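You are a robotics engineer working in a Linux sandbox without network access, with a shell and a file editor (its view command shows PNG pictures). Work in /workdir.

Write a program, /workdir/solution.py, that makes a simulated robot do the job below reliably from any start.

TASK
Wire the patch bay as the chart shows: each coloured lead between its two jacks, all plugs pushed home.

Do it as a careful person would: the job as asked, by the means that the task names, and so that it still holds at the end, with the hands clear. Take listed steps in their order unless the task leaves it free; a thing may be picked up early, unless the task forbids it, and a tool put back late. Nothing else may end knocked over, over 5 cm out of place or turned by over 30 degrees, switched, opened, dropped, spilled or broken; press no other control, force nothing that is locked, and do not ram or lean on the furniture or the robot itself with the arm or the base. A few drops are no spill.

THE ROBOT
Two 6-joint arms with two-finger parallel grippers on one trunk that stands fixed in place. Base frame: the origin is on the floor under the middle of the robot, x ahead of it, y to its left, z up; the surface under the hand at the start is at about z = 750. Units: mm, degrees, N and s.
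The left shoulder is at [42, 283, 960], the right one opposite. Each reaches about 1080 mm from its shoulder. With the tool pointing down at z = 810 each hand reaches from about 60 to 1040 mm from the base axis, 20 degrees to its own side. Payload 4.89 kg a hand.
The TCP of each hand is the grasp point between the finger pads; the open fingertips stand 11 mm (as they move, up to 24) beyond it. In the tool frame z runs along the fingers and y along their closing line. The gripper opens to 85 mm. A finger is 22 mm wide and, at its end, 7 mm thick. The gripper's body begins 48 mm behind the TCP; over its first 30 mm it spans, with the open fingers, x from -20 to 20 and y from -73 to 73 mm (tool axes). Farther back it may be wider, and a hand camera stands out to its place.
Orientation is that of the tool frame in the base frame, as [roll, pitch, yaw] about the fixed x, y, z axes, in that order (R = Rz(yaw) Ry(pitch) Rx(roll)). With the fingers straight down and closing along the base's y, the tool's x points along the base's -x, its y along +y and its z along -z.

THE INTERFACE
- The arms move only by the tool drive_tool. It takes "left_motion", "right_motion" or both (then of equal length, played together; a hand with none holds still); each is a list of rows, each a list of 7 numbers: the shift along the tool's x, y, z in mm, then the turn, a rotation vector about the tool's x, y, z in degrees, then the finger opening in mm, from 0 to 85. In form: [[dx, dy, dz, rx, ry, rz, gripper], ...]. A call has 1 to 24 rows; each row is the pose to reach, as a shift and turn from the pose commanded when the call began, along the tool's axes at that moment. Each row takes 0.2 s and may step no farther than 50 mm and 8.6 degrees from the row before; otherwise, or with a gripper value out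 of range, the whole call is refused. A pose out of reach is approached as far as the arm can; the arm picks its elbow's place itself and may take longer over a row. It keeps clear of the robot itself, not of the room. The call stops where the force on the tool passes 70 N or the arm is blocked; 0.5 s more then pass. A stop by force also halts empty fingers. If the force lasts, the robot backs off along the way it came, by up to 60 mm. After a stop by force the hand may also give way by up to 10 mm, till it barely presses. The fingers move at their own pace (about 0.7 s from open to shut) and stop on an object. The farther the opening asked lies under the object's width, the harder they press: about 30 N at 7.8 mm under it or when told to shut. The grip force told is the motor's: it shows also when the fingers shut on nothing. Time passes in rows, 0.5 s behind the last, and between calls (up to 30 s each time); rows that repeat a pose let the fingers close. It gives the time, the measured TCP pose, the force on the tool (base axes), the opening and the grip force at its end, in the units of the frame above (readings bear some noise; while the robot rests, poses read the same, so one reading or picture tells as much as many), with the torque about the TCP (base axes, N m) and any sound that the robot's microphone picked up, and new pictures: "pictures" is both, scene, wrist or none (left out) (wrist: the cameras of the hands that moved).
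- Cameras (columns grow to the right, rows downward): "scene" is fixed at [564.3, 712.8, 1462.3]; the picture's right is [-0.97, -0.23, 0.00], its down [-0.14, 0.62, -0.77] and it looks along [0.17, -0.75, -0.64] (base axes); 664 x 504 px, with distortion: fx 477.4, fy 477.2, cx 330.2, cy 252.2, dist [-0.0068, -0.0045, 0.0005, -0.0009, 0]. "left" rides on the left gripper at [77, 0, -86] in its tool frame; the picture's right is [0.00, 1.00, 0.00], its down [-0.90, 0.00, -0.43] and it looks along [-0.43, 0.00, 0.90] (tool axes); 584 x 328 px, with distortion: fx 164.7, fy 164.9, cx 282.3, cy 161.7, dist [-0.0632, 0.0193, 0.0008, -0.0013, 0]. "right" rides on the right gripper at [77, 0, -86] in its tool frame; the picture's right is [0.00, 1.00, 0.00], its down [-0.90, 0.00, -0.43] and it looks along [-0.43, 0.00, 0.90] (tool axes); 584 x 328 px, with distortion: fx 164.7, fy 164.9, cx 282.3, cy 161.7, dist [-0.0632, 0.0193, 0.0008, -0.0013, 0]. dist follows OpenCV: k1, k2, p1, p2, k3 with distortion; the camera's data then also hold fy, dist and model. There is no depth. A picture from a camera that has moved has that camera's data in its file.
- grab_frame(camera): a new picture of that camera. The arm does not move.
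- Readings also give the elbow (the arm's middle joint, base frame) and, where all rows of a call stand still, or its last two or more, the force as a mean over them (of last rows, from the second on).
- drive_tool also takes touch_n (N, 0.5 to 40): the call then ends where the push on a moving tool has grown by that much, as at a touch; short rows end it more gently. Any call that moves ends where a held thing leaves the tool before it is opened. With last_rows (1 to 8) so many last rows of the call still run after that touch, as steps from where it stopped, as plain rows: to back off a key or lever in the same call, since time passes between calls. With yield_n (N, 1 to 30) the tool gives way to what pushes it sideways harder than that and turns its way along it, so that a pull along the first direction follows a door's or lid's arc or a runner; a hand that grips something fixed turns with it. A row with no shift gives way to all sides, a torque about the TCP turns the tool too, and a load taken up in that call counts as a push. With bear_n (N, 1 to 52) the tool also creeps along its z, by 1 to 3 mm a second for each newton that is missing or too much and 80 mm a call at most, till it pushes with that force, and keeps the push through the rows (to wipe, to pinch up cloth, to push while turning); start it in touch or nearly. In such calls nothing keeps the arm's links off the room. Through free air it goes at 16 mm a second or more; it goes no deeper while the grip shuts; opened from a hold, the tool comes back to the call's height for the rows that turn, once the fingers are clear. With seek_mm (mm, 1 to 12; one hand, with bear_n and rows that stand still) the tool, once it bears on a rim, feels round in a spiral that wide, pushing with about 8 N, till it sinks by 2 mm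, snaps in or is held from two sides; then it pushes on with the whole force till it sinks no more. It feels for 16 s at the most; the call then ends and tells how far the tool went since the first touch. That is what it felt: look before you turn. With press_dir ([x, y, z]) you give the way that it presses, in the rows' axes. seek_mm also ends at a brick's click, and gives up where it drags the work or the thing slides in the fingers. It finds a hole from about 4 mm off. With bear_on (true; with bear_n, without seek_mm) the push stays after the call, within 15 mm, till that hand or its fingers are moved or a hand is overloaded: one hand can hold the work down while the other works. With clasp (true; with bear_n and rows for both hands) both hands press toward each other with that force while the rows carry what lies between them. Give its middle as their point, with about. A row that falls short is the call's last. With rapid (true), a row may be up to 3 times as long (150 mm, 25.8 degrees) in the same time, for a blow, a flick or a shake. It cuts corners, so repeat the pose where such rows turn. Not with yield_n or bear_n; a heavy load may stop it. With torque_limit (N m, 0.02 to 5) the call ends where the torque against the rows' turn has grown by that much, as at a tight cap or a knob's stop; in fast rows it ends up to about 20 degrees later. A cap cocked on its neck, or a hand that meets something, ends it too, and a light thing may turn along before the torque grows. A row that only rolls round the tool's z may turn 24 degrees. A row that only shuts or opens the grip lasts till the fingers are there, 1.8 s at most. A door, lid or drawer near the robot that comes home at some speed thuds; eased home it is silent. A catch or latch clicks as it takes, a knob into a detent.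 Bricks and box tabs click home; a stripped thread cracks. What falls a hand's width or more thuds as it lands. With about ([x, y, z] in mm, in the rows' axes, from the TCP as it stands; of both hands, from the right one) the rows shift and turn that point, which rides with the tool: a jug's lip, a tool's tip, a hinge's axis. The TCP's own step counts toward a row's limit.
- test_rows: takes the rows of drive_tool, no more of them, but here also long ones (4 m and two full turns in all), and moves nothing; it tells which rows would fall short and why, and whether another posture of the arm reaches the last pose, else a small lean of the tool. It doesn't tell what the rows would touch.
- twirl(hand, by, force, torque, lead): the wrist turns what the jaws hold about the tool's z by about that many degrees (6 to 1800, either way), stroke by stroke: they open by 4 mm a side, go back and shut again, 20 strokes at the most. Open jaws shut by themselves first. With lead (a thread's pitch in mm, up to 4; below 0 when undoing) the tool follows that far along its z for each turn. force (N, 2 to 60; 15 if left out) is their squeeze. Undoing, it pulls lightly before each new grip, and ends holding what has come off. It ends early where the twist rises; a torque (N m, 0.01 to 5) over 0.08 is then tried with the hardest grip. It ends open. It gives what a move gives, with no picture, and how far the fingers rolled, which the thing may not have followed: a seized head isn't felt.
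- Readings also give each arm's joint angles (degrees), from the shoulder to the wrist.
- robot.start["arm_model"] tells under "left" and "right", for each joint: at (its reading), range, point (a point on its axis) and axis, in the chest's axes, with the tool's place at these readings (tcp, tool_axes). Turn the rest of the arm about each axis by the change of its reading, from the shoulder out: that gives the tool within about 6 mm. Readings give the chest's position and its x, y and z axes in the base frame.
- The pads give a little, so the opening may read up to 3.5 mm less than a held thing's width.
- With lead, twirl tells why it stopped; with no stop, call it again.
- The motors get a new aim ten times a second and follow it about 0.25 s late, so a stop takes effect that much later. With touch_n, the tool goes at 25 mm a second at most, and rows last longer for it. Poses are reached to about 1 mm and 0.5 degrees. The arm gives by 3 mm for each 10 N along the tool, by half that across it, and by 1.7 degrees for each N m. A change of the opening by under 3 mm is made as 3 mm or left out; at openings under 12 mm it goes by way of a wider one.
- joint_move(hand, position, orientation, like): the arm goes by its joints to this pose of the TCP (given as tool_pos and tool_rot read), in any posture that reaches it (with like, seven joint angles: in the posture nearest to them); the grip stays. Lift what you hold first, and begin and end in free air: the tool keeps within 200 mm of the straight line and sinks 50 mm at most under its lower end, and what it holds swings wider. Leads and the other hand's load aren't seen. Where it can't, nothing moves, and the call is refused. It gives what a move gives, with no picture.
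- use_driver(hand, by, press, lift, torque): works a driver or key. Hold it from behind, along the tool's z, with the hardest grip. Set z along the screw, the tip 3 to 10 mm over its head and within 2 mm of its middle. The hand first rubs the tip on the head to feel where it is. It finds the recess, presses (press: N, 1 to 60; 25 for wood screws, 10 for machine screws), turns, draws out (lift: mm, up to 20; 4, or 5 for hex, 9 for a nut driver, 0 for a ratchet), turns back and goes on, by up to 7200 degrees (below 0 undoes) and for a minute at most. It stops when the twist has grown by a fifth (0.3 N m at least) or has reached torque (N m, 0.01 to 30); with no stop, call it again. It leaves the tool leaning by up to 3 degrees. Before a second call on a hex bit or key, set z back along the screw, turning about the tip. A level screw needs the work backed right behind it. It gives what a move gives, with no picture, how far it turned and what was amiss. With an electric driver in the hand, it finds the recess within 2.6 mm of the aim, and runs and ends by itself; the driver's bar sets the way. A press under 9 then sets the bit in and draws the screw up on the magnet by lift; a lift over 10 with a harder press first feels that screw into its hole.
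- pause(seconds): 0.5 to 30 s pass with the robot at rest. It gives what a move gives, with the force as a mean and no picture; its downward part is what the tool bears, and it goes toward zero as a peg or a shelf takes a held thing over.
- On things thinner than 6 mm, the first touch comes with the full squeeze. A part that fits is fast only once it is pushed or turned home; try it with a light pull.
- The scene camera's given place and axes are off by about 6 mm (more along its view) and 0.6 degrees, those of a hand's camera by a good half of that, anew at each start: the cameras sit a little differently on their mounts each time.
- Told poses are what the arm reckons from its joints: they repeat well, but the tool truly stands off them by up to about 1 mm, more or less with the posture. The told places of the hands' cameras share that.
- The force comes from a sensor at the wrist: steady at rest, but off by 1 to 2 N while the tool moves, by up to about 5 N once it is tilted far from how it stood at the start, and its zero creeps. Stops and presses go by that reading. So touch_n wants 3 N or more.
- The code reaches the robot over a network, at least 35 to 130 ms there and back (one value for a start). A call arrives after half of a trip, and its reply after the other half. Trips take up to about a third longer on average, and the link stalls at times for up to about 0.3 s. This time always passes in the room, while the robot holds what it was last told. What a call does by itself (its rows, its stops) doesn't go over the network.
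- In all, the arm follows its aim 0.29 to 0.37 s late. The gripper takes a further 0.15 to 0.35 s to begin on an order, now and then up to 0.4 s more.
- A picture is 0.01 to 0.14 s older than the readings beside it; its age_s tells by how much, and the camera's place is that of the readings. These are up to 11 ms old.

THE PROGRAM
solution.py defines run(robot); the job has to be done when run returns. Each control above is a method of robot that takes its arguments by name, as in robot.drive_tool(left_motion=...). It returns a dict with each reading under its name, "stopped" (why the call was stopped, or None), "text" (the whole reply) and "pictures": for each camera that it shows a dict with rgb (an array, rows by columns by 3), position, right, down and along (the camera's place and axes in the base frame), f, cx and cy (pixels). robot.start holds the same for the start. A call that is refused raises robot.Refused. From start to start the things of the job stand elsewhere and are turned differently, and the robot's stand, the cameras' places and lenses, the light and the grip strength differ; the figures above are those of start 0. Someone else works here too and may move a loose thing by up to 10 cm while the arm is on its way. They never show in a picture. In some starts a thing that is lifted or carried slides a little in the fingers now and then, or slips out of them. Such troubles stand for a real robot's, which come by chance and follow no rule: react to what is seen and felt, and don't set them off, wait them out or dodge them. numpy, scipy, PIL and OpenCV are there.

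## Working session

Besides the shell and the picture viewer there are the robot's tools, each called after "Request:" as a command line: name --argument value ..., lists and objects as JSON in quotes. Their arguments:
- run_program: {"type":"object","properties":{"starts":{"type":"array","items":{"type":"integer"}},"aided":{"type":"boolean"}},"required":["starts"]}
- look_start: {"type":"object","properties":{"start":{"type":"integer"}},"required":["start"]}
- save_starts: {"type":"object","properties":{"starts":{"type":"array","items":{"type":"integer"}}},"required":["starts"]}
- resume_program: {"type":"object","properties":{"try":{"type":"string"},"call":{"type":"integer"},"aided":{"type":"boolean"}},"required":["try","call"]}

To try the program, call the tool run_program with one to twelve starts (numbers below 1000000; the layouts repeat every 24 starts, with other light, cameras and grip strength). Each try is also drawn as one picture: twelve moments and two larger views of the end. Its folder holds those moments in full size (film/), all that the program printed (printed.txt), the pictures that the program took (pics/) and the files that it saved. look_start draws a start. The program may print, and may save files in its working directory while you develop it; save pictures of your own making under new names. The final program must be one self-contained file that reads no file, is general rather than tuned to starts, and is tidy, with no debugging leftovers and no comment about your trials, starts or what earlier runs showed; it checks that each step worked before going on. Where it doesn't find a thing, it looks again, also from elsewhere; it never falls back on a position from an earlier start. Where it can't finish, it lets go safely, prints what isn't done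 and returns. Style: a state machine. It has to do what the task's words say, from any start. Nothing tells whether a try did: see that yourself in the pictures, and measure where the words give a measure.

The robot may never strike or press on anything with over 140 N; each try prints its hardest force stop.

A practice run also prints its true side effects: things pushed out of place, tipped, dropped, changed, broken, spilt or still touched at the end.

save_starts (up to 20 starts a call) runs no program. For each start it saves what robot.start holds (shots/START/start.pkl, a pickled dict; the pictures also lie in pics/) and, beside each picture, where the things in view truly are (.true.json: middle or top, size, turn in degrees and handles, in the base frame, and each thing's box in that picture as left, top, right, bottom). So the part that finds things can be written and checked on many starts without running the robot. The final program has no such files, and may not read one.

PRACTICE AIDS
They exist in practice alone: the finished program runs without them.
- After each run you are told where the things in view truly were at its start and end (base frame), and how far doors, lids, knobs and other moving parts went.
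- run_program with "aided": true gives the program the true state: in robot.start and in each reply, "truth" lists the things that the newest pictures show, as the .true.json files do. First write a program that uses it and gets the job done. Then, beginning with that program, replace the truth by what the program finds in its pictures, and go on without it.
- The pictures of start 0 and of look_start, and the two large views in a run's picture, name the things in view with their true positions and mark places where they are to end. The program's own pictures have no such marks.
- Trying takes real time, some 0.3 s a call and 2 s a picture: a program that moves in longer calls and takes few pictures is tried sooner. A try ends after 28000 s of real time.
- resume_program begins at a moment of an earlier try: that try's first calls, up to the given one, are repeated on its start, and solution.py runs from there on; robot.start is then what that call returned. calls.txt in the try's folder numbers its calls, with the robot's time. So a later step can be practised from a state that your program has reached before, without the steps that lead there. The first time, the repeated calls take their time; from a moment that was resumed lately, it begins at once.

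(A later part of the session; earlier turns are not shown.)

```bash
cd /workdir && cat parts/k_job.py
```

```text
# -------------------------------------------------------------------- the job

class Job:
    """The state machine. Each state does one step, checks it and returns the next state."""
    SETBACKS_A_ROUND, ROUNDS, MOVES_A_LEAD, SHIFTS_A_LEAD = 8, 2, 3, 3

    def __init__(self, robot):
        self.work = Work(robot)
        self.space, self.arms = self.work.space, self.work.arms
        self.wiring, self.berths = {}, {}
        self.colour = self.options = self.jack = self.lean = None
        self.grasp = self.hold = self.carried = None
        self.views, self.fumbles = [], 0
        self.setbacks, self.moves, self.shifts, self.misses = (collections.Counter() for _ in range(4))
        self.leans, self.stowed = collections.defaultdict(list), set()
        self.searched, self.urgent, self.inspections, self.bay_sure = set(), [], 0, True

    def run(self):
        state = self.survey
        while state is not None:
            note("STATE", getattr(state, "func", state).__name__, self.colour)  #D
            try:
                state = state()
            except Exception as setback:
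                note("SETBACK", setback if isinstance(setback, Setback) else "BUG " + _tb.format_exc())  #D
                self.setbacks[self.colour] += 1
                if self.setbacks[self.colour] >= 2 * self.ROUNDS * self.SETBACKS_A_ROUND:
                    state = self.finish
                else:
                    state = self.shake_off if isinstance(setback, Snag) and self.grasp is None else self.recover

    def open_jacks(self, colour):
        return [jack for jack in self.wiring[colour] if jack not in self.space.seated]

    def unstarted(self):
        return [colour for colour in self.wiring if not self.space.jacks_of(colour)]

    # .................................................................. survey

    def survey(self):
        """Finds the bay and the chart, and reads the chart twice alike."""
        readings = []
        for view in itertools.chain(self.work.sweep(), self.work.face_chart()):
            self.work.find_fixtures(view)
            reading = self.space.chart and self.space.chart.read(view)
            if reading and reading in readings and self.space.bay:
                self.wiring = reading
                self.allot_berths()
                note(reading)  #D
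                return self.calibrate
            readings.append(reading)
        raise Setback("the bay or the chart could not be made out")

    def calibrate(self):
        """Calibrates each hand's camera that can see the bay."""
        done = []
        for arm in 2 * self.arms[::-1]:
            if arm not in done:
                self.work.find_fixtures(self.work.overview())
                with contextlib.suppress(Setback):
                    self.work.calibrate(arm)
                    done.append(arm)
                    self.work.align_scene(self.work.overview())
                note("   calibrated", [a.name for a in done])  #D
        if not done:
            self.wiring = {}
            raise Setback("the bay could not be looked at")
        return self.choose_lead

    # ............................................................ the order

    def column(self, colour, row=OUT):
        return dict(self.wiring[colour])[row]

    def waits(self, colour):
        """Whether a lead's second plug has to wait, since it would bar the way to another lead's jack in the back row."""
        return any(self.column(other) <= self.column(colour, IN) for other in self.to_the_right(colour))

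    def allot_berths(self):
        """Gives each waiting plug a front jack to stand in, if one is to spare; the others wait on the panel."""
        self.berths = {}
        for colour in sorted(filter(self.waits, self.wiring), key=self.column):
            needed = [jack for other, jacks in self.wiring.items() for jack in jacks if other not in self.berths]
            spare = [(IN, column) for column in (self.column(colour), self.column(colour) - 1) if column >= 0]
            if spare := [jack for jack in spare if jack not in [*needed, *self.berths.values()]]:
                self.berths[colour] = spare[0]

    def turn(self, colour):
        """Leads go in from left to right. A plug waits on the panel no longer than it must; berths are left last, from the right."""
        order = (0, self.column(colour))
        if colour in self.stowed:
            order = (1, -self.column(colour)) if colour in self.berths else (0, self.column(colour, IN) + 0.5)
        return self.setbacks[colour] // self.SETBACKS_A_ROUND, colour not in self.urgent[-1:], order

    def to_the_right(self, colour):
        return {other: jacks for other, jacks in self.wiring.items() if self.column(other) > self.column(colour)}

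    def landing(self, colour):
        """Which way from the first plug the second should stand: in front, or further left if that is where it is to go or wait."""
        if self.waits(colour) and colour not in self.berths:
            return -120.0
        return -112.0 if self.berths.get(colour, max(self.wiring[colour]))[1] < self.column(colour) else -97.0

    def doubted(self):
        return [colour for colour, plug in self.space.loose.items() if not plug.score and colour not in self.searched]

    def choose_lead(self):
        space = self.space
        view = self.work.overview()
        moved = self.work.find_fixtures(view)
        self.work.sense_leads([view], self.unstarted())
        if moved or not self.bay_sure:
            self.bay_sure, views = True, self.work.view_bay(3)
            self.work.locate_bay(views)
            self.work.track_bay(views)
            self.work.align_scene(view)
            self.searched.clear()
        self.work.sense_standing([view], self.searched)
        waiting = [colour for colour in self.wiring if self.open_jacks(colour) and self.turn(colour)[0] < self.ROUNDS]
        if not waiting or any(arm.heard("pop") for arm in self.arms):
            return self.inspect
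        due = min(waiting, key=self.turn)
        self.colour = colour = (self.doubted() or [due])[-1]
        self.options = Options(space, colour, min(self.wiring[colour]), self.landing(colour), self.leans[colour])
        if not space.jacks_of(colour):
            return self.find_lead
        if self.misses[colour] >= 3 and self.may_unplug():
            return self.unplug
        return self.take_second if colour == due and (colour in self.stowed or not self.waits(colour)) else self.stow_second

    # ..................................................... a lead on the table

    def study(self, colour):
        """Looks at a lead on the table, and at its neighbours, from three sides."""
        self.views = []
        near = Outlook((170.0, 210.0, 270.0), (42.0, 56.0, 70.0, 84.0))
        for outlook in (Outlook((230.0, 280.0, 340.0), (58.0, 70.0, 84.0)), near, near):
            lead = self.space.lying[colour]
            self.views.append(self.work.look_at(lead.beads[:, :3], outlook, self.views))
            self.work.sense_leads(self.views, self.unstarted(), lead.middle)
            if colour not in self.space.lying:
                raise Setback(f"the {colour} lead is not where it was")

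    def find_lead(self):
        space, colour, sweep = self.space, self.colour, self.work.sweep()
        while colour not in space.lying and (view := next(sweep, None)):
            self.work.sense_leads([view], self.unstarted())
        if colour in space.lying and space.lying[colour].middle[2] < PANEL_Z - 10.0:
            self.study(colour)
        else:
            self.views = self.work.sense_fallen(colour)
        if colour not in space.lying:
            raise Setback(f"the {colour} lead is nowhere to be seen")
        if space.under_chart(colour):
            self.setbacks[colour] += self.SETBACKS_A_ROUND - 1
            raise Setback(f"the {colour} lead is caught under the chart")
        return self.plan_lead

    def plan_lead(self):
        """Wires the lead from where it lies, unless it had better be laid elsewhere first."""
        space, colour, options = self.space, self.colour, self.options
        lead, plans = space.lying[colour], [(BLOCKED, None)]
        for arm, plug in itertools.product(self.arms, lead.plugs):
            clutter = space.clutter(colour).plus([beside(lead.beads, plug.centre, plug.axis, TIP, 60.0)])
            plans += [(grasp.cost + options.best(arm, grasp.slant, grasp.side)[0], grasp)
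                      for grasp in wiring_grasps(space, arm, plug, lead.rest(plug), clutter)]
        cost, grasp = min(plans, key=lambda plan: plan[0])
        note("  direct", round(cost, 1), "least", round(options.least(), 1), len(lead.plugs), "plugs", grasp and (grasp.arm.name, grasp.slant, round(grasp.cost, 1), round(grasp.side), options.best(grasp.arm, grasp.slant, grasp.side)))  #D
        if grasp is None or cost > options.least() + 7.0 and self.moves[colour] < self.MOVES_A_LEAD:
            move_cost, *move = plan_move(space, colour, options)
            note("  move", round(move_cost, 1))  #D
            if move_cost < cost and move_cost < BLOCKED and self.moves[colour] < 3 * self.MOVES_A_LEAD:
                return functools.partial(self.move_lead, colour, *move)
        return functools.partial(self.take_first, grasp) if grasp else self.clear_neighbour

    def clear_neighbour(self):
        """Lays the lead that is most in the way somewhere else."""
        tree = cKDTree(self.space.lying[self.colour].beads[:, :3])
        nearness = {colour: np.sum(tree.query(lead.beads[:, :3])[0] < 45.0) for colour, lead in self.space.lying.items()}
        for colour in sorted(nearness, key=nearness.get, reverse=True):
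            if colour != self.colour and nearness[colour] and self.moves[colour] < 2 * self.MOVES_A_LEAD:
                self.study(colour)
                cost, *move = plan_move(self.space, colour)
                if cost < BLOCKED:
                    return functools.partial(self.move_lead, colour, *move)
        raise Setback("the lead cannot be taken hold of")

    def pinch(self, grasp, colour):
        """Goes in, with a last look on the way, and shuts the fingers."""
        arm, (p, R) = grasp.arm, grasp.pose()
        self.work.go(arm, backed_off(p, R), R)
        arm.grip(grasp.opening)
        view = self.work.look(arm)
        if grasp.plug:
            lying = grasp.plug.centre[2] < LYING_Z + 0.1
            plug = refine_plug([view, *self.views], colour, grasp.plug, lying, 2.0) if self.views else grasp.plug
            (fit,), (shown,) = outline_fit(view, colour, plug.centre[None], plug.axis[None], 2.5, lying)
            note("   last look", (plug.centre - grasp.plug.centre).round(1), round(angle_between(plug.axis, grasp.plug.axis), 1), round(fit, 2), round(shown, 2), "|", against(plug, view, colour))  #D
            if self.views and shown > 0.5 and fit < 0.2 * shown or np.linalg.norm(plug.centre - grasp.plug.centre) > 7.0:
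                raise Setback("the plug is not where it was")
            grasp = grasp.onto(plug)
            p, R = grasp.pose()
        elif view.sample(grasp.centre + 3.0 * sphere(20), view.mask(colour)).max() < 0.5:
            raise Setback("the cord is not where it was")
        self.grasp = grasp
        arm.tether = arm.p
        if grasp.centre[2] > PANEL_Z - 10.0 or self.space.jacks_of(colour):
            self.searched.clear()
        arm.creep([backed_off(p, R, share) for share in (0.85, 0.65, 0.45, 0.3, 0.15, 0.0)], [R] * 6, 8.0)
        arm.settle(p, R)
        arm.grip(SHUT)
        note("   width", arm.width, arm.reply[arm.name + "_grasp_force"], (arm.p - p).round(1), arm.force.round(1))  #D
        low, high = (6.0 if grasp.behind else 10.0, 16.0) if grasp.plug else (1.2, 7.0)
        if not low < arm.width < high:
            raise Setback(f"the fingers stopped at {arm.width:.0f} mm")
        self.hold = Hold(grasp.slant, grasp.depth, grasp.behind)

    def pick_up(self, grasp, colour):
        self.pinch(grasp, colour)
        self.carried = colour
        del self.space.lying[colour]
        grasp.arm.line(grasp.arm.p + 30.0 * UP, step=8.0)

    def lay_down(self, bend, way):
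        grasp, arm = self.grasp, self.grasp.arm
        places, axes = grasp.laying(bend, way, 20)
        self.work.go(arm, places[0], axes[0], grasp.load)
        self.work.look(arm)  #D
        arm.move(places[1:-1], axes[1:-1])
        arm.follow(*straight(arm.p, arm.R, places[-1], axes[-1], 4.0), touch_n=6.0)
        self.space.lying[self.carried] = Lead(beads(laid_out(bend, way), CORD_R))
        self.let_go(OPEN)

    def let_go(self, opening):
        arm = self.grasp.arm
        self.grasp = self.hold = self.carried = None
        self.fumbles = 0
        arm.grip(opening)
        arm.feel_along(*straight(arm.p, arm.R, backed_off(arm.p, arm.R), arm.R, 7.0))

    def move_lead(self, colour, grasp, bend, way):
        note("  grasp", colour, grasp.arm.name, "plug" if grasp.plug else f"cord {grasp.length:.0f}", grasp.slant, grasp.mirrored, round(grasp.cost, 1), grasp.centre.round(), "to", bend.round(), round(bearing(way)))  #D
        self.moves[colour] += 1
        self.pick_up(grasp, colour)
        self.lay_down(bend, way)
        return self.find_lead

    def take_first(self, grasp):
        self.pick_up(grasp, self.colour)
        return self.bring_first

    def see_hang(self):
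        """Where the second plug hangs from the upright held one, and which way it points, in the tool frame; or None."""
        arm = self.grasp.arm
        arm.wait(1.0)
        held, view = self.hold.plug(arm), self.work.look(arm)
        note("   in hand", against(held, view, self.colour))  #D
        self.work.track_bay([view])
        loose = hanging_plug(view, self.work.look(), self.colour, held)
        return loose and Plug((loose.centre - arm.p) @ arm.R, loose.axis @ arm.R, loose.score)

    def bring_first(self):
        """Turns the held plug upright in front of the bay, sees how the lead hangs, and chooses the hand's lean."""
        grasp, arm, bay = self.grasp, self.grasp.arm, self.space.bay
        self.jack, lean = min(self.wiring[self.colour]), self.options.best(arm, grasp.slant, grasp.side)[1]
        shifts = np.array(list(itertools.product((-70.0, 0.0, 70.0, 140.0), (-90.0, -130.0, -180.0, -240.0), (180.0, 210.0, 240.0))))
        p, R = self.hold.upright(bay.jack(self.jack) + shifts @ bay.axes.T, lean)
        cost = self.space.cost(arm, p, R, arm.span, self.space.clutter(strict=True), 16.0, grasp.load)
        self.work.go(arm, p[np.argmin(cost + np.linalg.norm(shifts, axis=1) / 300)], R, grasp.load)
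        hang = self.see_hang()
        if hang is None and self.setbacks[self.colour] < 2:
            raise Setback("the lead does not hang freely")
        hang = hang or self.hold.hang(grasp.side, grasp.drop)
        offset = arm.R @ (hang.centre - self.hold.centre)
        rest = grasp.pose()[1] @ arm.R.T @ spin(UP * SWERVE) @ flat(offset)
        self.grasp = grasp = dataclasses.replace(grasp, rest=rest, drop=-offset[2])
< truncated lines 279-323 >
...  arm.creep(*joined([above, *poses], 5.0), 9.0)
        view = self.aim()
        if jack and tries < 2 and not dropped_in(view, self.colour, self.space.bay.jack(jack)):
            arm.feel_along(*joined([(arm.p, arm.R), poses[-1], above], 6.0))
            return functools.partial(self.land_second, Plug(hang.centre, hang.axis, 0.0), spot, jack, tries + 1)
        return functools.partial(self.seat_plug, Plug(resting_plug(bay, jack).centre if jack else spot + TIP * UP, -UP, 0.0))

    # ........................................................ plugs on the bay

    def aim(self):
        """Holds the plug just over its jack; gives the view by which the bay's place is checked from there."""
        arm = self.grasp.arm
        arm.creep(*straight(arm.p, arm.R, *self.hold.upright(self.space.bay.jack(self.jack) + SKIM * UP, self.lean), 5.0, 4.0), 9.0)
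        view = self.work.look(arm)
        note("   in hand", against(self.hold.plug(arm), view, self.colour))  #D
        self.work.track_bay([view])
        return view

    def seat_plug(self, landed=None):
        arm, space, colour = self.grasp.arm, self.space, self.colour
        self.bay_sure = False
        seating = Seating(arm, self.hold, space.bay.jack(self.jack), self.lean)
        if self.jack in self.wiring[colour]:
            seating.push_home()
            self.note_seated(self.jack, colour)
        else:
            seating.stand()
            space.loose[colour], self.misses[colour] = resting_plug(space.bay, self.jack), 0
            self.stowed.add(colour)
        self.bay_sure = True
        if landed:
            space.loose[colour] = landed
            self.leans[colour].append(self.lean)
        self.let_go(NARROW)
        self.work.look(arm)  #D
        return self.choose_lead

    def note_seated(self, jack, colour):
        self.space.seated[jack], self.space.sags[colour] = colour, Sag()
        self.space.loose.pop(colour, None)
        self.misses[colour] = 0
        self.urgent = [other for other in self.urgent if other != colour]

    def locate_second(self):
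        """Finds the loose plug of a lead whose other plug is home, and sees what has become of its neighbours."""
        space, colour = self.space, self.colour
        self.searched.add(colour)
        self.views = []
        while len(self.views) < 6:
            anchor, plug = space.ends(colour)
            ahead = (plug.centre - anchor.centre) @ space.bay.axes[:, 1] < 10.0 and len(self.views) < 4
            outlook = Outlook((125.0, 150.0, 180.0, 220.0, 280.0) if plug.score else (200.0, 240.0, 290.0), (36.0, 46.0, 56.0, 66.0),
                              50.0, 27.0, -space.bay.axes[:, 1] if ahead else None, anchor.centre)
            self.views.append(self.work.look_at(plug.at(np.array([-24.0, 0.0, 24.0])), outlook, self.views))
            self.work.track_bay(self.views)
            found = loose_plugs(self.views, colour, space.bay, anchor) if len(self.views) > 1 else []
            if found:
                note("     ", against(found[0], self.views[-1], colour))  #D
                steady = np.linalg.norm(found[0].centre - plug.centre) < 3.0 and angle_between(found[0].axis, plug.axis) < 10.0
                space.loose[colour] = found[0]
                if steady and len(self.views) > 2 and found[0].score > 0.5:
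                    self.work.sense_standing(self.views, self.searched)
                    show(self.views, space)  #D
                    return
        show(self.views, space)  #D
        self.misses[colour] += 1
        space.loose[colour].score = 0.0
        raise Setback("the loose plug was not found")

    def may_unplug(self):
        """Setting a lead down afresh takes the room on its right; without that room it is the last thing to try."""
        return self.turn(self.colour)[0] > 0 or not any(self.space.jacks_of(other) for other in self.to_the_right(self.colour))

    def remedy(self, then, fault=0.0):
        """The state that stands a badly placed loose plug better, judged by how the bay will be when it is taken; or None."""
        space, colour, jack = self.space, self.colour, self.jack
        spot = space.bay.jack((OUT, self.column(colour))) + HANG_GAP * heading(space.bay.yaw + self.landing(colour))
        cost = wiring_cost(then, colour, jack) + fault + 6.0 * self.misses[colour]
        note("   placed", colour, ((space.loose[colour].centre - space.ends(colour)[0].centre) @ space.bay.axes).round(), "tip", ((space.loose[colour].at(TIP) - space.ends(colour)[0].at(BARREL_HALF)) @ space.bay.axes).round(), "tilt", round(angle_between(space.loose[colour].axis, -UP)), "cost", round(cost), "fault", round(fault))  #D
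        if cost < 9.0 or self.shifts[colour] >= self.SHIFTS_A_LEAD * (1 + self.turn(colour)[0]):
            return None
        gain = cost - wiring_cost(then.shifted(colour, Plug(spot + TIP * UP, -UP)), colour, jack)
        effort, *plan = plan_second(space, colour, spot, (0.0, BY_NECK))
        note("   remedy gain", round(gain, 1), "effort", round(effort, 1), *(plan[0] and (plan[0].arm.name, plan[0].slant, plan[0].behind, round(plan[0].cost, 1), wrap(plan[2] - space.bay.yaw).round().astype(int).tolist()) or ()))  #D
        if gain > 20.0 and effort > 20.0 and self.may_unplug():
            return self.unplug
        return functools.partial(self.shift_second, spot, *plan) if effort < min(gain, 70.0) else None

    def stow_second(self):
        """Sees that a loose plug is where it can wait: in its berth, or else upright on the panel, since a leaning one slides."""
        space, colour = self.space, self.colour
        self.locate_second()
        self.jack, plug = self.berths.get(colour, self.open_jacks(colour)[0]), space.loose[colour]
        if colour in self.berths and not rests_in(plug, space.bay, self.jack):
            return self.remedy(space) or self.bring_second
        note("   rests", colour, ((plug.at(TIP) - space.bay.jack(self.jack)) @ space.bay.axes).round()) if colour in self.berths else None  #D
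        if colour not in self.berths:
            ahead = {other: jacks for other, jacks in self.to_the_right(colour).items() if self.column(other) <= self.jack[1]}
            tilt = angle_between(plug.axis, -UP) - 14.0 * self.shifts[colour]
            if remedy := self.remedy(space.wired(ahead), 10.0 * ramp(tilt, 12.0, 22.0)):
                return remedy
        if self.waits(colour):
            self.stowed.add(colour)
        return self.choose_lead

    def take_second(self):
        """Finds the loose plug whose turn it is; if its neighbours are as they were, it goes to its jack."""
        self.locate_second()
        self.jack = self.open_jacks(self.colour)[0]
        return self.choose_lead if self.doubted() else self.remedy(self.space) or self.bring_second

    def bring_second(self):
        """Skims the loose plug to the chosen jack, unless a neighbour had better go first."""
        space, colour = self.space, self.colour
        cost, grasp, tips, leans = plan_second(space, colour, space.bay.bottom(self.jack))
        note("  second plan", round(cost, 1), *(grasp and (grasp.arm.name, grasp.slant, round(grasp.cost, 1), grasp.opening, "leans", wrap(leans - space.bay.yaw).round().astype(int).tolist(), ((tips - space.bay.jack(space.jacks_of(colour)[0])) @ space.bay.axes)[:, :2].round().astype(int).tolist()) or ()))  #D
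        for other in space.loose if cost > 14.0 else ():
            if 0 < abs(self.column(other) - self.column(colour)) <= 3 and other not in self.urgent and {colour, other} <= self.stowed:
                later = wiring_cost(space.wired({other: self.wiring[other]}), colour, self.jack)
                note("  after", other, round(later, 1))  #D
                if later < cost - 8.0 and wiring_cost(space, other, self.open_jacks(other)[0]) < cost - 4.0:
                    self.urgent = [*(lead for lead in self.urgent if lead != colour), colour, other]
                    return self.choose_lead
        self.misses[colour] += 1
        if cost > 70.0:
            raise Setback("the loose plug cannot be brought to its jack")
        self.skim(grasp, tips, leans)
        self.aim()
        return self.seat_plug

    def skim(self, grasp, tips, leans):
        """Takes the loose plug, turns it upright and carries it along just above the panel."""
        self.pinch(grasp, self.colour)
        arm, plug, self.lean = grasp.arm, self.grasp.plug, leans[-1]
        self.space.loose[self.colour], self.space.sags[self.colour] = Plug(plug.centre, plug.axis, 0.0), Sag()
        arm.line(arm.p + self.grasp.lift, step=5.0)
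        arm.forget("pop")
        arm.feel_along(*joined([(arm.p, arm.R), *zip(*self.hold.upright(tips, leans))], 8.0), undo=True)

    def shift_second(self, spot, grasp, tips, leans):
        """Stands the loose plug on a better spot."""
        arm, colour = grasp.arm, self.colour
        self.shifts[colour] += 1
        self.skim(grasp, np.r_[tips, [spot + SKIM * UP]], np.r_[leans, leans[-1]])
        self.work.look(arm)  #D
        arm.follow(*straight(arm.p, arm.R, arm.p - (SKIM + 2.0) * UP, arm.R, 2.0), touch_n=TUG_N)
        self.space.loose[colour], self.misses[colour] = Plug(spot + TIP * UP, -UP, 0.0), 0
        self.let_go(NARROW)
        return self.choose_lead

    def unplug(self):
        """Draws the seated plug out again, so that the loose one hangs free and can be set down afresh."""
        space, colour = self.space, self.colour
        jack, lean = space.jacks_of(colour)[0], self.leans[colour][-1]
        plug, clutter = seated_plug(space.bay, jack), space.clutter(colour)
        self.misses[colour] = 0
        self.shifts[colour] += 1
        self.leans[colour].append(lean)
        rest = flat(space.loose[colour].centre - plug.centre)
        grasps = [grasp for arm in self.arms for grasp in wiring_grasps(space, arm, plug, rest, clutter) if grasp.cost < 25.0]
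        if not grasps:
            raise Setback("the seated plug cannot be taken hold of")
        grasp = min(grasps, key=lambda g: g.cost + angle_between(-g.inward, heading(lean)) / 10
                    + self.options.best(g.arm, g.slant, g.side)[0])
        note("  unplug grasp", grasp.arm.name, round(grasp.cost, 1), grasp.slant, round(grasp.side), round(wrap(bearing(-grasp.inward) - space.bay.yaw)))  #D
        arm, grasp.drop, self.views = grasp.arm, 1.5 * HANG_DROP, []
        self.pinch(grasp, colour)
        arm.line(arm.p + (SHAFT + SKIM) * UP, step=3.0)
        note("   pulled", arm.force.round(1), arm.width)  #D
        arm.forget("pop")
        if arm.width < 10.0:
            raise Setback("the plug did not come out")
        del space.seated[jack], space.loose[colour]
        self.stowed.discard(colour)
        self.carried = colour
        arm.feel_along(*straight(arm.p, arm.R, arm.p + (grasp.drop + HEADROOM) * UP, arm.R, 8.0))
        return self.bring_first

    # ................................................................ the end

    def put_back(self):
        """Lays the carried lead in the clear; if that fails again and again, it is lowered where it is."""
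        arm = self.grasp.arm
        self.fumbles += 1
        if self.fumbles > 3:
            self.carried = None
            arm.follow(*straight(arm.p, arm.R, arm.p - (arm.p[2] - TABLE_Z - 30.0) * UP, arm.R, 5.0), touch_n=5.0)
            return
        tip = self.hold.plug(arm).at(TIP)
        if self.space.bay.box().distance(tip) < HOVER - 10.0 and tip[2] > PANEL_Z - SHAFT:
            arm.feel_along(*straight(arm.p, arm.R, arm.p + (PANEL_Z + HOVER - tip[2]) * UP, arm.R, 8.0))
        options = self.options if self.carried == self.colour and self.fumbles == 1 else None
        cost, bend, way = Places(self.space, self.carried, options).choose(self.grasp)
        if cost >= BLOCKED:
            raise Setback("there is no place to lay the lead")
        self.lay_down(bend, way)

    def shake_off(self):
        """Frees the fingers of a cord: they open wide and, the next time, turn; where there is no room, the hand steps aside."""
        arm = next(arm for arm in self.arms if arm.tether is not None)
        R = arm.R @ spin(UP * 50.0 * (-1) ** sum(self.setbacks.values()) * (arm.opening == WIDE))
        if self.space.cost(arm, arm.p, R, WIDE, self.space.clutter()) < BLOCKED:
            arm.grip(WIDE)
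            arm.follow(*straight(arm.p, arm.R, arm.p, R), touch_n=TUG_N)
        else:
            aside = arm.p + 25.0 * unit(self.space.chance.normal(size=3) + UP)
            arm.follow(*straight(arm.p, arm.R, aside, arm.R, 5.0), touch_n=TUG_N)
        return self.choose_lead

    def recover(self):
        """Puts down what the hand holds and draws back, so that the lead can be looked at afresh."""
        if self.carried and self.grasp.arm.width > 1.2:
            self.put_back()
        if self.grasp is not None:
            if self.colour in self.space.loose and self.grasp.arm.width > 1.2 and self.hold:
                held = self.hold.plug(self.grasp.arm)
                self.space.loose[self.colour] = Plug(held.centre, held.axis, 0.0)
            self.let_go(OPEN)
        if self.wiring:
            return self.choose_lead
        return self.survey if self.setbacks[None] < 3 else self.finish

    def inspect(self):
        """Sees that each plug stands in its jack. One that does not show there is taken up again, as is the least clear after a pop."""
        space, popped = self.space, sum(arm.forget("pop") for arm in self.arms)
        self.inspections += not popped
        if self.inspections > 2:
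            return self.finish
        scores = self.work.judge_seated()
        for rank, jack in enumerate(sorted(scores, key=scores.get)):
            if scores[jack] < (0.5 if rank < popped else 0.15):
                colour = space.seated.pop(jack)
                space.loose.pop(colour, None)
                self.stowed.discard(colour)
                if space.jacks_of(colour):
                    space.loose[colour] = Plug(space.bay.jack(jack) + TIP * UP, -UP, 0.0)
                    self.stowed.add(colour)
                self.searched.clear()
        return self.choose_lead if any(self.open_jacks(colour) for colour in self.wiring) else self.finish

    def finish(self):
        if self.grasp is not None:
            with contextlib.suppress(Setback):
                self.let_go(OPEN)
        for arm in self.arms:
            try:
                self.work.park(arm)
            except Setback as setback:
                print(f"The {arm.name} arm is not drawn back: {setback}")
        if not self.wiring:
            print("Not done: the bay or the chart could not be made out, so no lead is wired.")
        for colour in self.wiring:
            for row, column in self.open_jacks(colour):
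                print(f"Not done: the {colour} plug in {('OUT', 'IN')[row]} jack {column + 1}.")
        return None


def run(robot):
    watch(robot)  #D
    Job(robot).run()
```

```bash
cd /workdir && cat parts/g_space.py && cat tmp/k4.py tmp/k5.py
```

```text
# ------------------------------------------------------------ room to move in

BLOCKED = 1000.0


def penalty(gap, berth, limit=0.0):
    """Nothing for a gap that exceeds the limit by the berth, BLOCKED and more for one under the limit."""
    return 6.0 * ramp(gap, limit + berth, limit) ** 2 + (gap < limit) * (BLOCKED + 10.0 * (limit - gap))


class Clutter:
    """Beads that the hand must not touch, beads of cords that give way, and zones to stay out of."""

    def __init__(self, rigid, soft, zones=None):
        self.rigid, self.soft = np.concatenate([NO_BEADS, *rigid]), np.concatenate([NO_BEADS, *soft])
        self.strict, self.zones = zones is not None, zones or []
        self.tree = cKDTree(np.concatenate([self.rigid[:, :3], self.soft[:, :3], [[0.0, 0.0, -1e4]]]))

    def plus(self, rigid=(), soft=()):
        return Clutter([self.rigid, *rigid], [self.soft, *soft])

    def distance(self, points, most):
        return np.minimum(self.tree.query(points, distance_upper_bound=most)[0], most)


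@dataclasses.dataclass(frozen=True)
class Outlook:
    """Where a camera may stand, how far apart its views should be and how high in the picture the thing should show.

    The camera may be asked to keep to one side of the thing, and out of line with its twin."""
    distances: tuple
    elevations: tuple
    apart: float = 65.0
    raised: float = 18.0
    side: np.ndarray = None
    twin: np.ndarray = None


class Space:
    """Everything that the arms must keep clear of, and what it costs to come near it."""

    def __init__(self, arms, table, eye):
        self.arms, self.table, self.eye = arms, table, eye
        self.bay = self.chart = None
        self.lying = {}
        self.seated = {}
        self.loose = {}
        self.sags = {}
        self.chance = np.random.default_rng(0)

    def jacks_of(self, colour):
        return [jack for jack, holder in self.seated.items() if holder == colour]

    def taken(self):
        """The jacks that a plug is home in or stands in."""
        return [jack for jack in JACKS if jack in self.seated or any(rests_in(plug, self.bay, jack) for plug in self.loose.values())]

    def ends(self, colour):
        """The two plugs of a lead that has one or both of them home."""
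        plugs = [seated_plug(self.bay, jack) for jack in self.jacks_of(colour)]
        return plugs if len(plugs) == 2 else [plugs[0], self.loose[colour]]

    def cord(self, colour):
        return self.sags.get(colour, Sag()).beads(arch(*self.ends(colour)))

    def wired(self, wiring):
        """This space as it would be with the given leads in their jacks."""
        space = copy.copy(self)
        space.seated = self.seated | {jack: colour for colour, jacks in wiring.items() for jack in jacks}
        space.sags = self.sags | {colour: Sag() for colour, jacks in wiring.items() if len(self.jacks_of(colour)) < len(jacks)}
        space.lying = {colour: lead for colour, lead in self.lying.items() if colour not in wiring}
        return space

    def shifted(self, colour, plug):
        """This space as it would be with a lead's loose plug elsewhere."""
        space = copy.copy(self)
        space.loose, space.sags = self.loose | {colour: plug}, self.sags | {colour: Sag()}
        return space

    def spans(self):
        """The two ends on the panel of each lead that is wired."""
        ends = ([self.bay.jack(jack) for jack in self.jacks_of(colour)] for colour in dict.fromkeys(self.seated.values()))
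        return [pair for pair in ends if len(pair) == 2]

    def under_chart(self, colour):
        """Whether a lying lead's cord runs out of sight at the chart's foot."""
        lead = self.lying[colour]
        return len(lead.plugs) == 2 and 0 < len(lead.cord) < 16 and self.chart.box().distance(lead.cord[:, :3]).min() < 32.0

    def fixtures(self):
        """The bay and the chart; until they are found, a block over the middle of the table stands in for them."""
        if self.bay is None or self.chart is None:
            table = self.table
            return [table.block((table.front + 120, table.back), (table.right + 200, table.left - 200), (0.0, 280.0))]
        return [self.bay.box(), self.chart.box(12.0)]

    def clutter(self, without=None, strict=False):
        """The leads. Strictly, a zone round each standing one is closed, since the hand could hook its cord."""
        rigid = [lead.beads for colour, lead in self.lying.items() if colour != without]
        soft, zones = [], []
        for colour in sorted(set(self.seated.values()) - {without}):
            plugs, cord = self.ends(colour), self.cord(colour)
            rigid += [own[own[:, 2] > PANEL_Z] if k < len(self.jacks_of(colour)) else own
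                      for k, own in enumerate(plug.beads() for plug in plugs)]
            soft += [cord, beads(np.linspace(cord[:11:2, :3], cord[:-12:-2, :3], 5)[1:-1], 0.0)]
            feet = flat([plug.at(TIP) for plug in plugs] + list(cord[5::4, :3]))
            axes = frame(UP, feet[1] - feet[0] + 1e-3)
            low, high, doubt = (feet @ axes).min(0), (feet @ axes).max(0), 24.0 if plugs[1].score else 55.0
            half = (high - low) / 2 + [doubt, doubt, ARCH_HEIGHT / 2]
            zones.append(Box(axes @ (low + high) / 2 + UP * (PANEL_Z + ARCH_HEIGHT / 2), axes, half))
        return Clutter(rigid, soft, zones if strict else None)

    def cost(self, arm, p, R, opening, clutter, berth=6.0, load=None):
        """The cost of each tool pose; `load` gives the balls that a carried lead fills at such poses."""
        shape = np.broadcast_shapes(p.shape[:-1], R.shape[:-2])
        p, R = np.broadcast_to(p, shape + (3,)).reshape(-1, 3), np.broadcast_to(R, shape + (3, 3)).reshape(-1, 3, 3)
        _, room, joints = arm.kinematics.solve(p, R)
        cost = 2.0 * ramp(room, 15.0, 0.0) ** 2 + (room < 0) * (BLOCKED - 10.0 * room)
        boxes = self.table.surroundings()[1:] + self.fixtures() + clutter.zones + [Box(self.eye, np.eye(3), np.full(3, 30.0))]
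        reachable = np.flatnonzero(room >= 0)
        for k in range(0, len(reachable), 500):
            part = reachable[k:k + 500]
            cost[part] += (self._arm_cost(arm, p[part], R[part], joints[part], clutter, boxes)
                           + self._hand_cost(p[part], R[part], hand_shape(opening), clutter, boxes, berth))
            if load is not None:
                cost[part] += self._load_cost(*load(p[part], R[part]), clutter, boxes)
        return cost.reshape(shape)

    def _arm_cost(self, arm, p, R, joints, clutter, boxes):
        balls, radii = link_balls(arm_links(arm.kinematics.base, joints, p, R))
        gap = (np.min([box.distance(balls) for box in boxes] + [balls[..., 2] - TABLE_Z], axis=0) - radii).min(1)
        hand = np.stack([p - 20 * R[..., 2], p - 90 * R[..., 2], p + R @ (CAMERA_AT - [10, 0, 10])], 1)
        own = segment_distance(hand, joints[:, None, 0], joints[:, None, 1]).min(1) - 100.0
        other = next(a for a in self.arms if a is not arm)
        apart = other.waiting.query(np.concatenate([balls[:, 5:], hand], 1), distance_upper_bound=190.0)[0].min(1) - 125.0
        leads = (clutter.distance(balls[:, -13:], 90.0) - radii[-13:]).min(1)
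        return penalty(np.min([gap, own, apart], axis=0), 22.0, 6.0) + 2 * ramp(leads, 30.0, 0.0) + 10 * ramp(leads, 5.0, -20.0)

    def _hand_cost(self, p, R, shape, clutter, boxes, berth):
        corners = p[:, None] + shape.corners @ R.transpose(0, 2, 1)
        cost = penalty(corners[..., 2].min(1) - TABLE_Z, max(berth - 6.0, 0.01))
        middle = p - 55 * R[..., 2]
        gap = np.full(len(p), FAR)
        for box in boxes:
            near = box.distance(middle) < 135 + berth
            gap[near] = np.minimum(gap[near], box.distance(corners[near]).min(1, initial=FAR))

        def gaps(things):
            inside = np.all((things[:, :3] > middle.min(0) - 170) & (things[:, :3] < middle.max(0) + 170), axis=1)
            local = (things[inside, :3] - p[:, None]).astype(np.float32) @ R.astype(np.float32)
            return shape.distance(local) - things[inside, 3], things[inside, 3], local

        rims = beads(np.concatenate([box.rim(10.0) for box in self.fixtures()] + [box.rim(20.0) for box in clutter.zones]), 0.0)
        cost += penalty(np.minimum(gap, gaps(rims)[0].min(1, initial=FAR)), berth, 0.5)
        cost += penalty(gaps(clutter.rigid)[0].min(1, initial=FAR), 2.0 + berth, -1.0)
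        soft, radii, local = gaps(clutter.soft)
        cost += 8.0 * np.sum(shape.between_fingers(local) & (radii > 0), axis=1)
        cost += 12.0 * ramp(np.where(radii > 0, soft + radii, FAR).min(1, initial=FAR), 3.0, -4.0)
        return cost + (np.maximum(berth - soft, 0.0) / (2.0 + 1.5 * radii + berth)).sum(1)

    def _load_cost(self, balls, radii, clutter, boxes):
        dragging = ramp((balls[..., 2] - radii).min(1), TABLE_Z + 10.0, TABLE_Z - 30.0) * (3.0 if clutter.strict else 0.3)
        balls = np.maximum(balls, [-np.inf, -np.inf, TABLE_Z])
        gap = (np.min([box.distance(balls) for box in boxes], axis=0) - radii).min(1)
        leads = (clutter.distance(balls, 90.0) - radii).min(1)
        return (np.minimum(penalty(gap, 25.0, -8.0), np.inf if clutter.strict else 4.0) + 2.0 * ramp(leads, 12.0, -15.0)
                + dragging + 1.5 * ramp(self.table.margin(balls).min(1), 70.0, -30.0) ** 2)

    def viewpoint(self, arm, points, outlook, taken=()):
        """A pose from which the hand camera shows the points, unlike the views taken: (cost, place, axes)."""
        clutter = self.clutter(strict=True)
        points = points[spread_out(points, np.linalg.norm(points - points.mean(0), axis=1), np.ptp(points, axis=0).max() / 4, 12)]
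        target = points.mean(0)
        around = np.array([heading(azimuth) * np.cos(np.radians(elevation)) + UP * np.sin(np.radians(elevation))
                           for azimuth in np.arange(0.0, 360.0, 20.0) for elevation in outlook.elevations])
        eyes = target + np.concatenate([around * distance for distance in outlook.distances])
        sight = unit(target - eyes)
        R = frame(sight, UP)[:, None] @ spin(UP * np.arange(0.0, 360.0, 45.0)[:, None]) @ spin([0.0, CAMERA_TILT - outlook.raised, 0.0])
        p = eyes[:, None] - R @ CAMERA_AT

        local = ((points - p[..., None, :]) @ R - CAMERA_AT) @ CAMERA_AXES
        x, y = np.abs(local[..., 0] / local[..., 2]), local[..., 1] / local[..., 2]
        framed = (x < 1.3) & (y > -0.88) & (y < np.minimum(0.8, 0.55 * np.maximum(x - 0.2, 0.0)))
        ways = unit(eyes[:, None] - points)
        before = points[:, None] + ways[:, :, None] * np.arange(16.0, 130.0, 6.0)[:, None]
        behind = points[:, None] - ways[:, :, None] * np.arange(0.0, 240.0, 15.0)[:, None]
        hidden = 0.7 * ramp(clutter.distance(before, 20.0).min(-1), 14.0, 6.0)
        if self.bay is not None and self.chart is not None:
            on_chart = (self.chart.box(5.0).distance(behind) < 0) & (behind[..., 2] > TABLE_Z)
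            hidden = np.max([hidden, on_chart.any(-1), *((box.distance(before) < 0).any(-1) for box in self.fixtures())], axis=0)
        cost = 10.0 * (1 - framed * (1 - hidden[:, None])).mean(-1) + 4.0 * np.log(np.linalg.norm(eyes - target, axis=1) / 100)[:, None]
        cost += np.abs(arm.kinematics.solve(p, R)[0] - arm.q).max(-1) / 90
        if outlook.side is not None:
            cost += 6.0 * ramp(angle_between(-flat(sight), outlook.side), 45.0, 100.0)[:, None]
        if outlook.twin is not None:
            cost += 3.0 * ramp(np.linalg.norm(np.cross(sight, outlook.twin - target), axis=1), 36.0, 18.0)[:, None]
        for view in taken:
            place, axes = view.pose()
            apart = angle_between(sight, target - place)
            cost += 7.0 * ramp(np.minimum(apart, 180 - apart), outlook.apart, 5.0)[:, None] ** 2
            cost += ramp(angle_between(R[..., 1], axes[:, 0]), 90.0, 0.0)
        cost += self.cost(arm, p, R, OPEN, clutter, 18.0)
        best = np.unravel_index(np.argmin(cost), cost.shape)
        return cost[best], p[best], R[best]

    def rest_pose(self, arm):
        """Drawn back with the fingers down, far from the middle of the table and out of the scene camera's sight of it."""
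        table, base = self.table, arm.kinematics.base
        middle = table.point(table.front + 200, (table.left + table.right) / 2)
        ahead = np.tile(heading(np.arange(-45.0, 56.0, 5.0) * np.sign(base[1])), (3, 1))
        p = flat(base) + np.repeat([400.0, 340.0, 280.0], len(ahead) // 3)[:, None] * ahead + UP * 1130.0
        R = frame(-UP, -ahead)
        cost = self.cost(arm, p, R, WIDE, self.clutter(strict=True), 30.0)
        cost -= np.linalg.norm(p - middle, axis=1) / 100 + np.abs(p[:, 1]) / 200
        cost += 5.0 * ramp(np.abs(bearing(ahead)), 35.0, 55.0) + 2.5 * ramp(np.linalg.norm(flat(p - base), axis=1), 400.0, 280.0)
        balls, radii = link_balls(arm_links(base, arm.kinematics.solve(p, R)[2], p, R) + [(p, p - 150 * R[:, 2], 70.0, 3)])
        spots = plane_grid(middle + 70 * table.axes[:, 0], table.axes, (260, (table.left - table.right) / 2 - 50), 65.0)
        hidden = (segment_distance(balls[..., None, :], self.eye, spots.reshape(-1, 3)) < radii[:, None]).any(1)
        best = np.argmin(cost + 30.0 * np.maximum(hidden.mean(-1), 0.04))
        note("   rest", arm.name, p[best].round(), hidden.mean(-1)[best].round(2), cost[best].round(1)) if not arm.parked and hidden.mean(-1)[best] > 0.02 else None  #D
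        return p[best], R[best]

    def mark(self, view, looker=None):
        """Notes which pixels of a view show an arm, the chart or the bay."""
        directions = sphere(30)
        for arm in self.arms:
            if arm is not looker:
                for a, b, radius, _ in arm.links + [(arm.p, arm.p - 150 * arm.R[:, 2], 45.0, 0)]:
                    body = np.linspace(a, b, 5)[:, None] + radius * directions
                    view.clear *= 1 - view.cover(body.reshape(-1, 3))
        if self.chart is not None:
            view.on_chart = view.cover(self.chart.box(4.0).rim(10.0))
        if self.bay is not None:
            top = self.bay.box().rim(10.0)
            view.on_bay = view.cover(np.concatenate([top, top - UP * BAY_HEIGHT]), 1)
        return view


class Route:
    """A way through free air. Only its first and last stretch, straight out and in, may pass close to standing leads.

    If there is no such way, a daring one is taken, whose first and last stretch may lead anywhere.
    A hand with a load never rolls, since that would wind the lead round the fingers."""
    STEP, TURN_STEP, STEP_COST, STOP_COST, ENTANGLING = 18.0, 6.0, 0.06, 0.4, 28.0

    def __init__(self, space, arm, p, R, load):
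        self.space, self.arm, self.load, self.kinematics = space, arm, load, arm.kinematics
        self.lenient, self.strict = space.clutter(), space.clutter(strict=True)
        self.nodes, self.exits, self.priced = [arm.q, self.kinematics.solve(p, R)[0]], set(), {}
        self.path, self.daring = [0, 1], False
        if self.leg(0, 1).max() > 0.3:
            self.add_exits()
            self.path = self.explore((1.0, 1.6, 2.2, 1.3))
        if not self.path:
            self.daring = True
            self.path = self.explore((0.5, 1.0, 1.6))
        if not self.path:
            raise Setback("no free way was found")
        note("    route", "DARING" * self.daring, arm.name, self.path, [(self.leg(i, j).sum().round(1), self.leg(i, j).max().round(1)) for i, j in itertools.pairwise(self.path)])  #D

    def price(self, places, axes, clutter):
        return self.space.cost(self.arm, places, axes, self.arm.span, clutter, 16.0, self.load)

    def posed(self, q, i, j, share):
        """The poses at these joint readings; with a load, tilted so far from the tilt at one node to that at another."""
        places, axes = self.kinematics.pose(q)
        if self.load:
            first, last = self.kinematics.pose(np.array([self.nodes[i], self.nodes[j]]))[1][:, 2]
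            axes = swing(turned(axes, first + (last - first) * share), UP) @ axes
        return places, axes

    def sweep(self, i, j, step, turn_step):
        a, b, share = self.nodes[i], self.nodes[j], np.linspace(0, 1, 61)
        places, axes = self.posed(np.linspace(a, b, 61), i, j, share[:, None])
        turns = np.degrees(np.linalg.norm(np.diff(axes, axis=0), axis=(1, 2)) / np.sqrt(2))
        run = np.r_[0.0, np.cumsum(np.maximum(np.linalg.norm(np.diff(places, axis=0), axis=1) / step, turns / turn_step))]
        share = np.interp(np.linspace(0, run[-1], int(run[-1]) + 2)[1:], run, share)[:, None]
        return self.posed(a + (b - a) * share, i, j, share)

    def leg(self, i, j):
        """The costs along a leg. An arm that stands too close to something may draw back from it."""
        places, axes = self.sweep(i, j, self.STEP, self.TURN_STEP)
        cost = self.price(places, axes, self.lenient if (i, j) in self.exits else self.strict)
        if i == 0 and (i, j) in self.exits:
            excused = self.price(self.arm.p, self.arm.R, self.lenient)
            cost = np.where((cost >= BLOCKED) & (cost < excused + 15.0) & (np.arange(len(cost)) < 5), cost % BLOCKED / 20 + 6.0, cost)
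        jumps = np.abs(np.diff(np.r_[[self.nodes[i]], self.kinematics.solve(places, axes)[0]], axis=0)).max(1)
        return cost + self.STEP_COST + BLOCKED * ((jumps > 40.0) | (i > 0) & (cost > self.ENTANGLING))

    def add_free(self, places, axes, count):
        tries = self.kinematics.solve(places, axes)[0]
        detour = sum(np.abs(tries - end).max(1) for end in self.nodes[:2])
        merit = -self.price(places, axes, self.strict) - detour / 80
        free, first = merit > -BLOCKED, len(self.nodes)
        self.nodes += list(tries[free][spread_out(places[free], merit[free], 55.0, count)])
        return range(first, len(self.nodes))

    def add_exits(self):
        for end in (0, 1):
            place, axes = self.kinematics.pose(self.nodes[end])
            ways = [-flat(axes[:, 2]), self.space.table.axes[:, 1]]
            shifted = np.array([place + UP * up + way * out for up in (0, 50, 110, 190, 260) for out in (0, 70, 150, 240)
                                for way in ways[:1 + (out > 0 and up > 0)]][1:])
            nodes = self.add_free(shifted, np.broadcast_to(axes, (len(shifted), 3, 3)), 9)
            self.exits |= {(node, 1) if end else (0, node) for node in nodes}

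    def add_stopovers(self, spread):
        chance, (a, b) = self.space.chance, self.nodes[:2]
        share = np.clip(chance.uniform(-0.3, 1.3, (200, 1)), 0.0, 1.0)
        tries = a + (b - a) * share + spread * chance.uniform([-20, -45, -20, -25, -15, -30], [20, 0, 45, 25, 15, 30], (200, 6))
        self.add_free(*self.posed(tries, 0, 1, np.clip(share + chance.uniform(-0.5, 0.5, (200, 1)), 0.0, 1.0)), 14)

    def explore(self, spreads):
        for spread in spreads:
            self.add_stopovers(spread)
            if self.daring:
                self.exits = {leg for node in range(2, len(self.nodes)) for leg in ((0, node), (node, 1), (0, 1))}
                self.priced = {leg: cost for leg, cost in self.priced.items() if cost < BLOCKED}
            path = self.search()
            if path:
                return path
        return None

    def search(self):
        """The cheapest path, if there is one. Each leg is priced only once it lies on the path that looks best."""
        places, axes = self.kinematics.pose(np.array(self.nodes))
        own = self.price(places, axes, self.strict)
        turns = np.degrees(np.linalg.norm(axes[:, None] - axes, axis=(2, 3)) / np.sqrt(2))
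        steps = np.maximum(np.linalg.norm(places[:, None] - places, axis=2) / self.STEP, turns / self.TURN_STEP)
        weights = self.STOP_COST + 1.5 * self.STEP_COST * steps + 0.5 * own[:, None] + own + BLOCKED * (own[:, None] >= BLOCKED)
        fresh = sorted(self.exits)
        while True:
            self.priced.update({leg: self.STOP_COST + self.leg(*leg).sum() for leg in fresh if leg not in self.priced})
            for leg, weight in self.priced.items():
                weights[leg] = weight
            total, before = csgraph.dijkstra(weights, indices=0, return_predecessors=True)
            if total[1] >= BLOCKED:
                return None
            path = [1]
            while path[0] != 0:
                path.insert(0, int(before[path[0]]))
            fresh = [leg for leg in itertools.pairwise(path) if leg not in self.priced]
            if not fresh:
                return path

    def poses(self, pace):
        legs = [self.sweep(i, j, 40.0 * pace, 7.4 * pace) for i, j in itertools.pairwise(self.path)]
        return map(np.concatenate, zip(*legs))
from dev import *
import dev
r='035_start248'; sp=restore(r,36); arm=sp.arms[1]; sp.arms[0].parked=True; arm.parked=False
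opt=Options(sp,'blue',(0,1),-112.,[])
cost,g,bend,way=plan_move(sp,'blue',opt); print(cost,g.slant,g.centre,g.side,bend,way)
p,R=g.pose(); put(arm,p+30*UP,R); arm.width=13.9; del sp.lying['blue']
len_,st=sp.clutter(),sp.clutter(strict=True)
for dz in (30,60,100,150,200,250):
    P=(p+dz*UP)[None]
    balls,rad=g.load(P,R[None]); 
    boxes=sp.table.surroundings()[1:]+sp.fixtures()
    print(dz,[sp.cost(arm,P,R,14.,c,16.,l).round(1) for c in (len_,st) for l in (None,g.load)],(np.min([b.distance(np.maximum(balls,[-1e9,-1e9,750])) for b in boxes],0)-rad).round(), arm.kinematics.solve(P,R)[1].round())
places,axes=g.laying(bend,way,20)
try: rt=Route(sp,arm,places[0],axes[0],g.load)
except Setback as e: print(e)
print(sp.cost(arm,places[0],axes[0],14.,st,16.,g.load),sp.cost(arm,places[0],axes[0],14.,st,16.))
print(p@sp.table.axes,sp.table.right,sp.table.front)
boxes=sp.table.surroundings()[1:]+sp.fixtures()
def who(P):
    _,room,j=arm.kinematics.solve(P[None],R[None]); balls,rad=link_balls(arm_links(arm.kinematics.base,j,P[None],R[None]))
    d=np.array([b.distance(balls[0])-rad for b in boxes]); k=np.unravel_index(d.argmin(),d.shape); return k,d.min().round(1),(balls[0,k[1]]@sp.table.axes).round()
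for sh in ([0,0,0],[0,0,30],[0,0,60],[0,30,30],[0,70,30],[0,70,80],[-50,0,30],[50,0,30],[0,150,30],[0,150,80],[0,240,140]):
    P=p+sp.table.axes@sh; print(sh,who(P),sp.cost(arm,P,R,14.,len_,16.,g.load).round(1))
print(who(backed_off(p,R)), (R[:,2]@sp.table.axes).round(2))
rt=Route.__new__(Route)
try: rt.__init__(sp,arm,places[0],axes[0],g.load)
except Setback: pass
for k in range(2,11):
    P,_=arm.kinematics.pose(rt.nodes[k]); print(k,((P-arm.p)@sp.table.axes).round(),rt.leg(0,k).round()[:10])
print('q0',rt.nodes[0].round(),'q1',rt.nodes[1].round(),len(rt.nodes)); print(arm.kinematics.limits)
for i,j in ((0,1),(6,1),(6,11),(6,12),(2,13),(11,1),(12,1)):
    pl,ax=rt.sweep(i,j,18.,6.); q,room,_=arm.kinematics.solve(pl,ax)
    print(i,j,rt.leg(i,j).round().astype(int).tolist()); print('   room',room.round().astype(int).tolist())
from dev import *
import dev; dev.note=lambda *a:None
for r,n,stop in (('035_start250',152,[882,-258,877]),('035_start251',187,[928,-248,882]),('035_start258',164,[880,-314,884])):
    sp=restore(r,n); arm=sp.arms[1]; arm.width=20.
    print(r,'at',arm.p.round(),'z',arm.R[:,2].round(2),'q',arm.q.round(),'stop',stop,'bay rel',((arm.p-sp.bay.jack((0,7)))@sp.bay.axes).round(),((stop-sp.bay.jack((0,7)))@sp.bay.axes).round(), 'lean',wrap(bearing(-arm.R[:,2])-sp.bay.yaw).round(), 'seated',{j:c for j,c in sp.seated.items() if j[1]>4})
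    rt=Route(sp,arm,*sp.rest_pose(arm),None); pl,ax=rt.poses(.55); print(rt.path)
    sh=hand_shape(NARROW); boxes=sp.table.surroundings()[1:]+sp.fixtures()
    for p,R in [(arm.p,arm.R)]+list(zip(pl,ax))[:8]:
        q,room,j=arm.kinematics.solve(p[None],R[None]); balls,rad=link_balls(arm_links(arm.kinematics.base,j,p[None],R[None]))
        d=np.array([b.distance(balls[0])-rad for b in boxes])
        print(p.round(),q[0].round(),'wall',d.min().round(),{c:float((sh.distance((sp.cord(c)[:,:3]-p)@R)).min().round()) for c in set(sp.seated.values()) if c in('purple','orange','white','green')})
```

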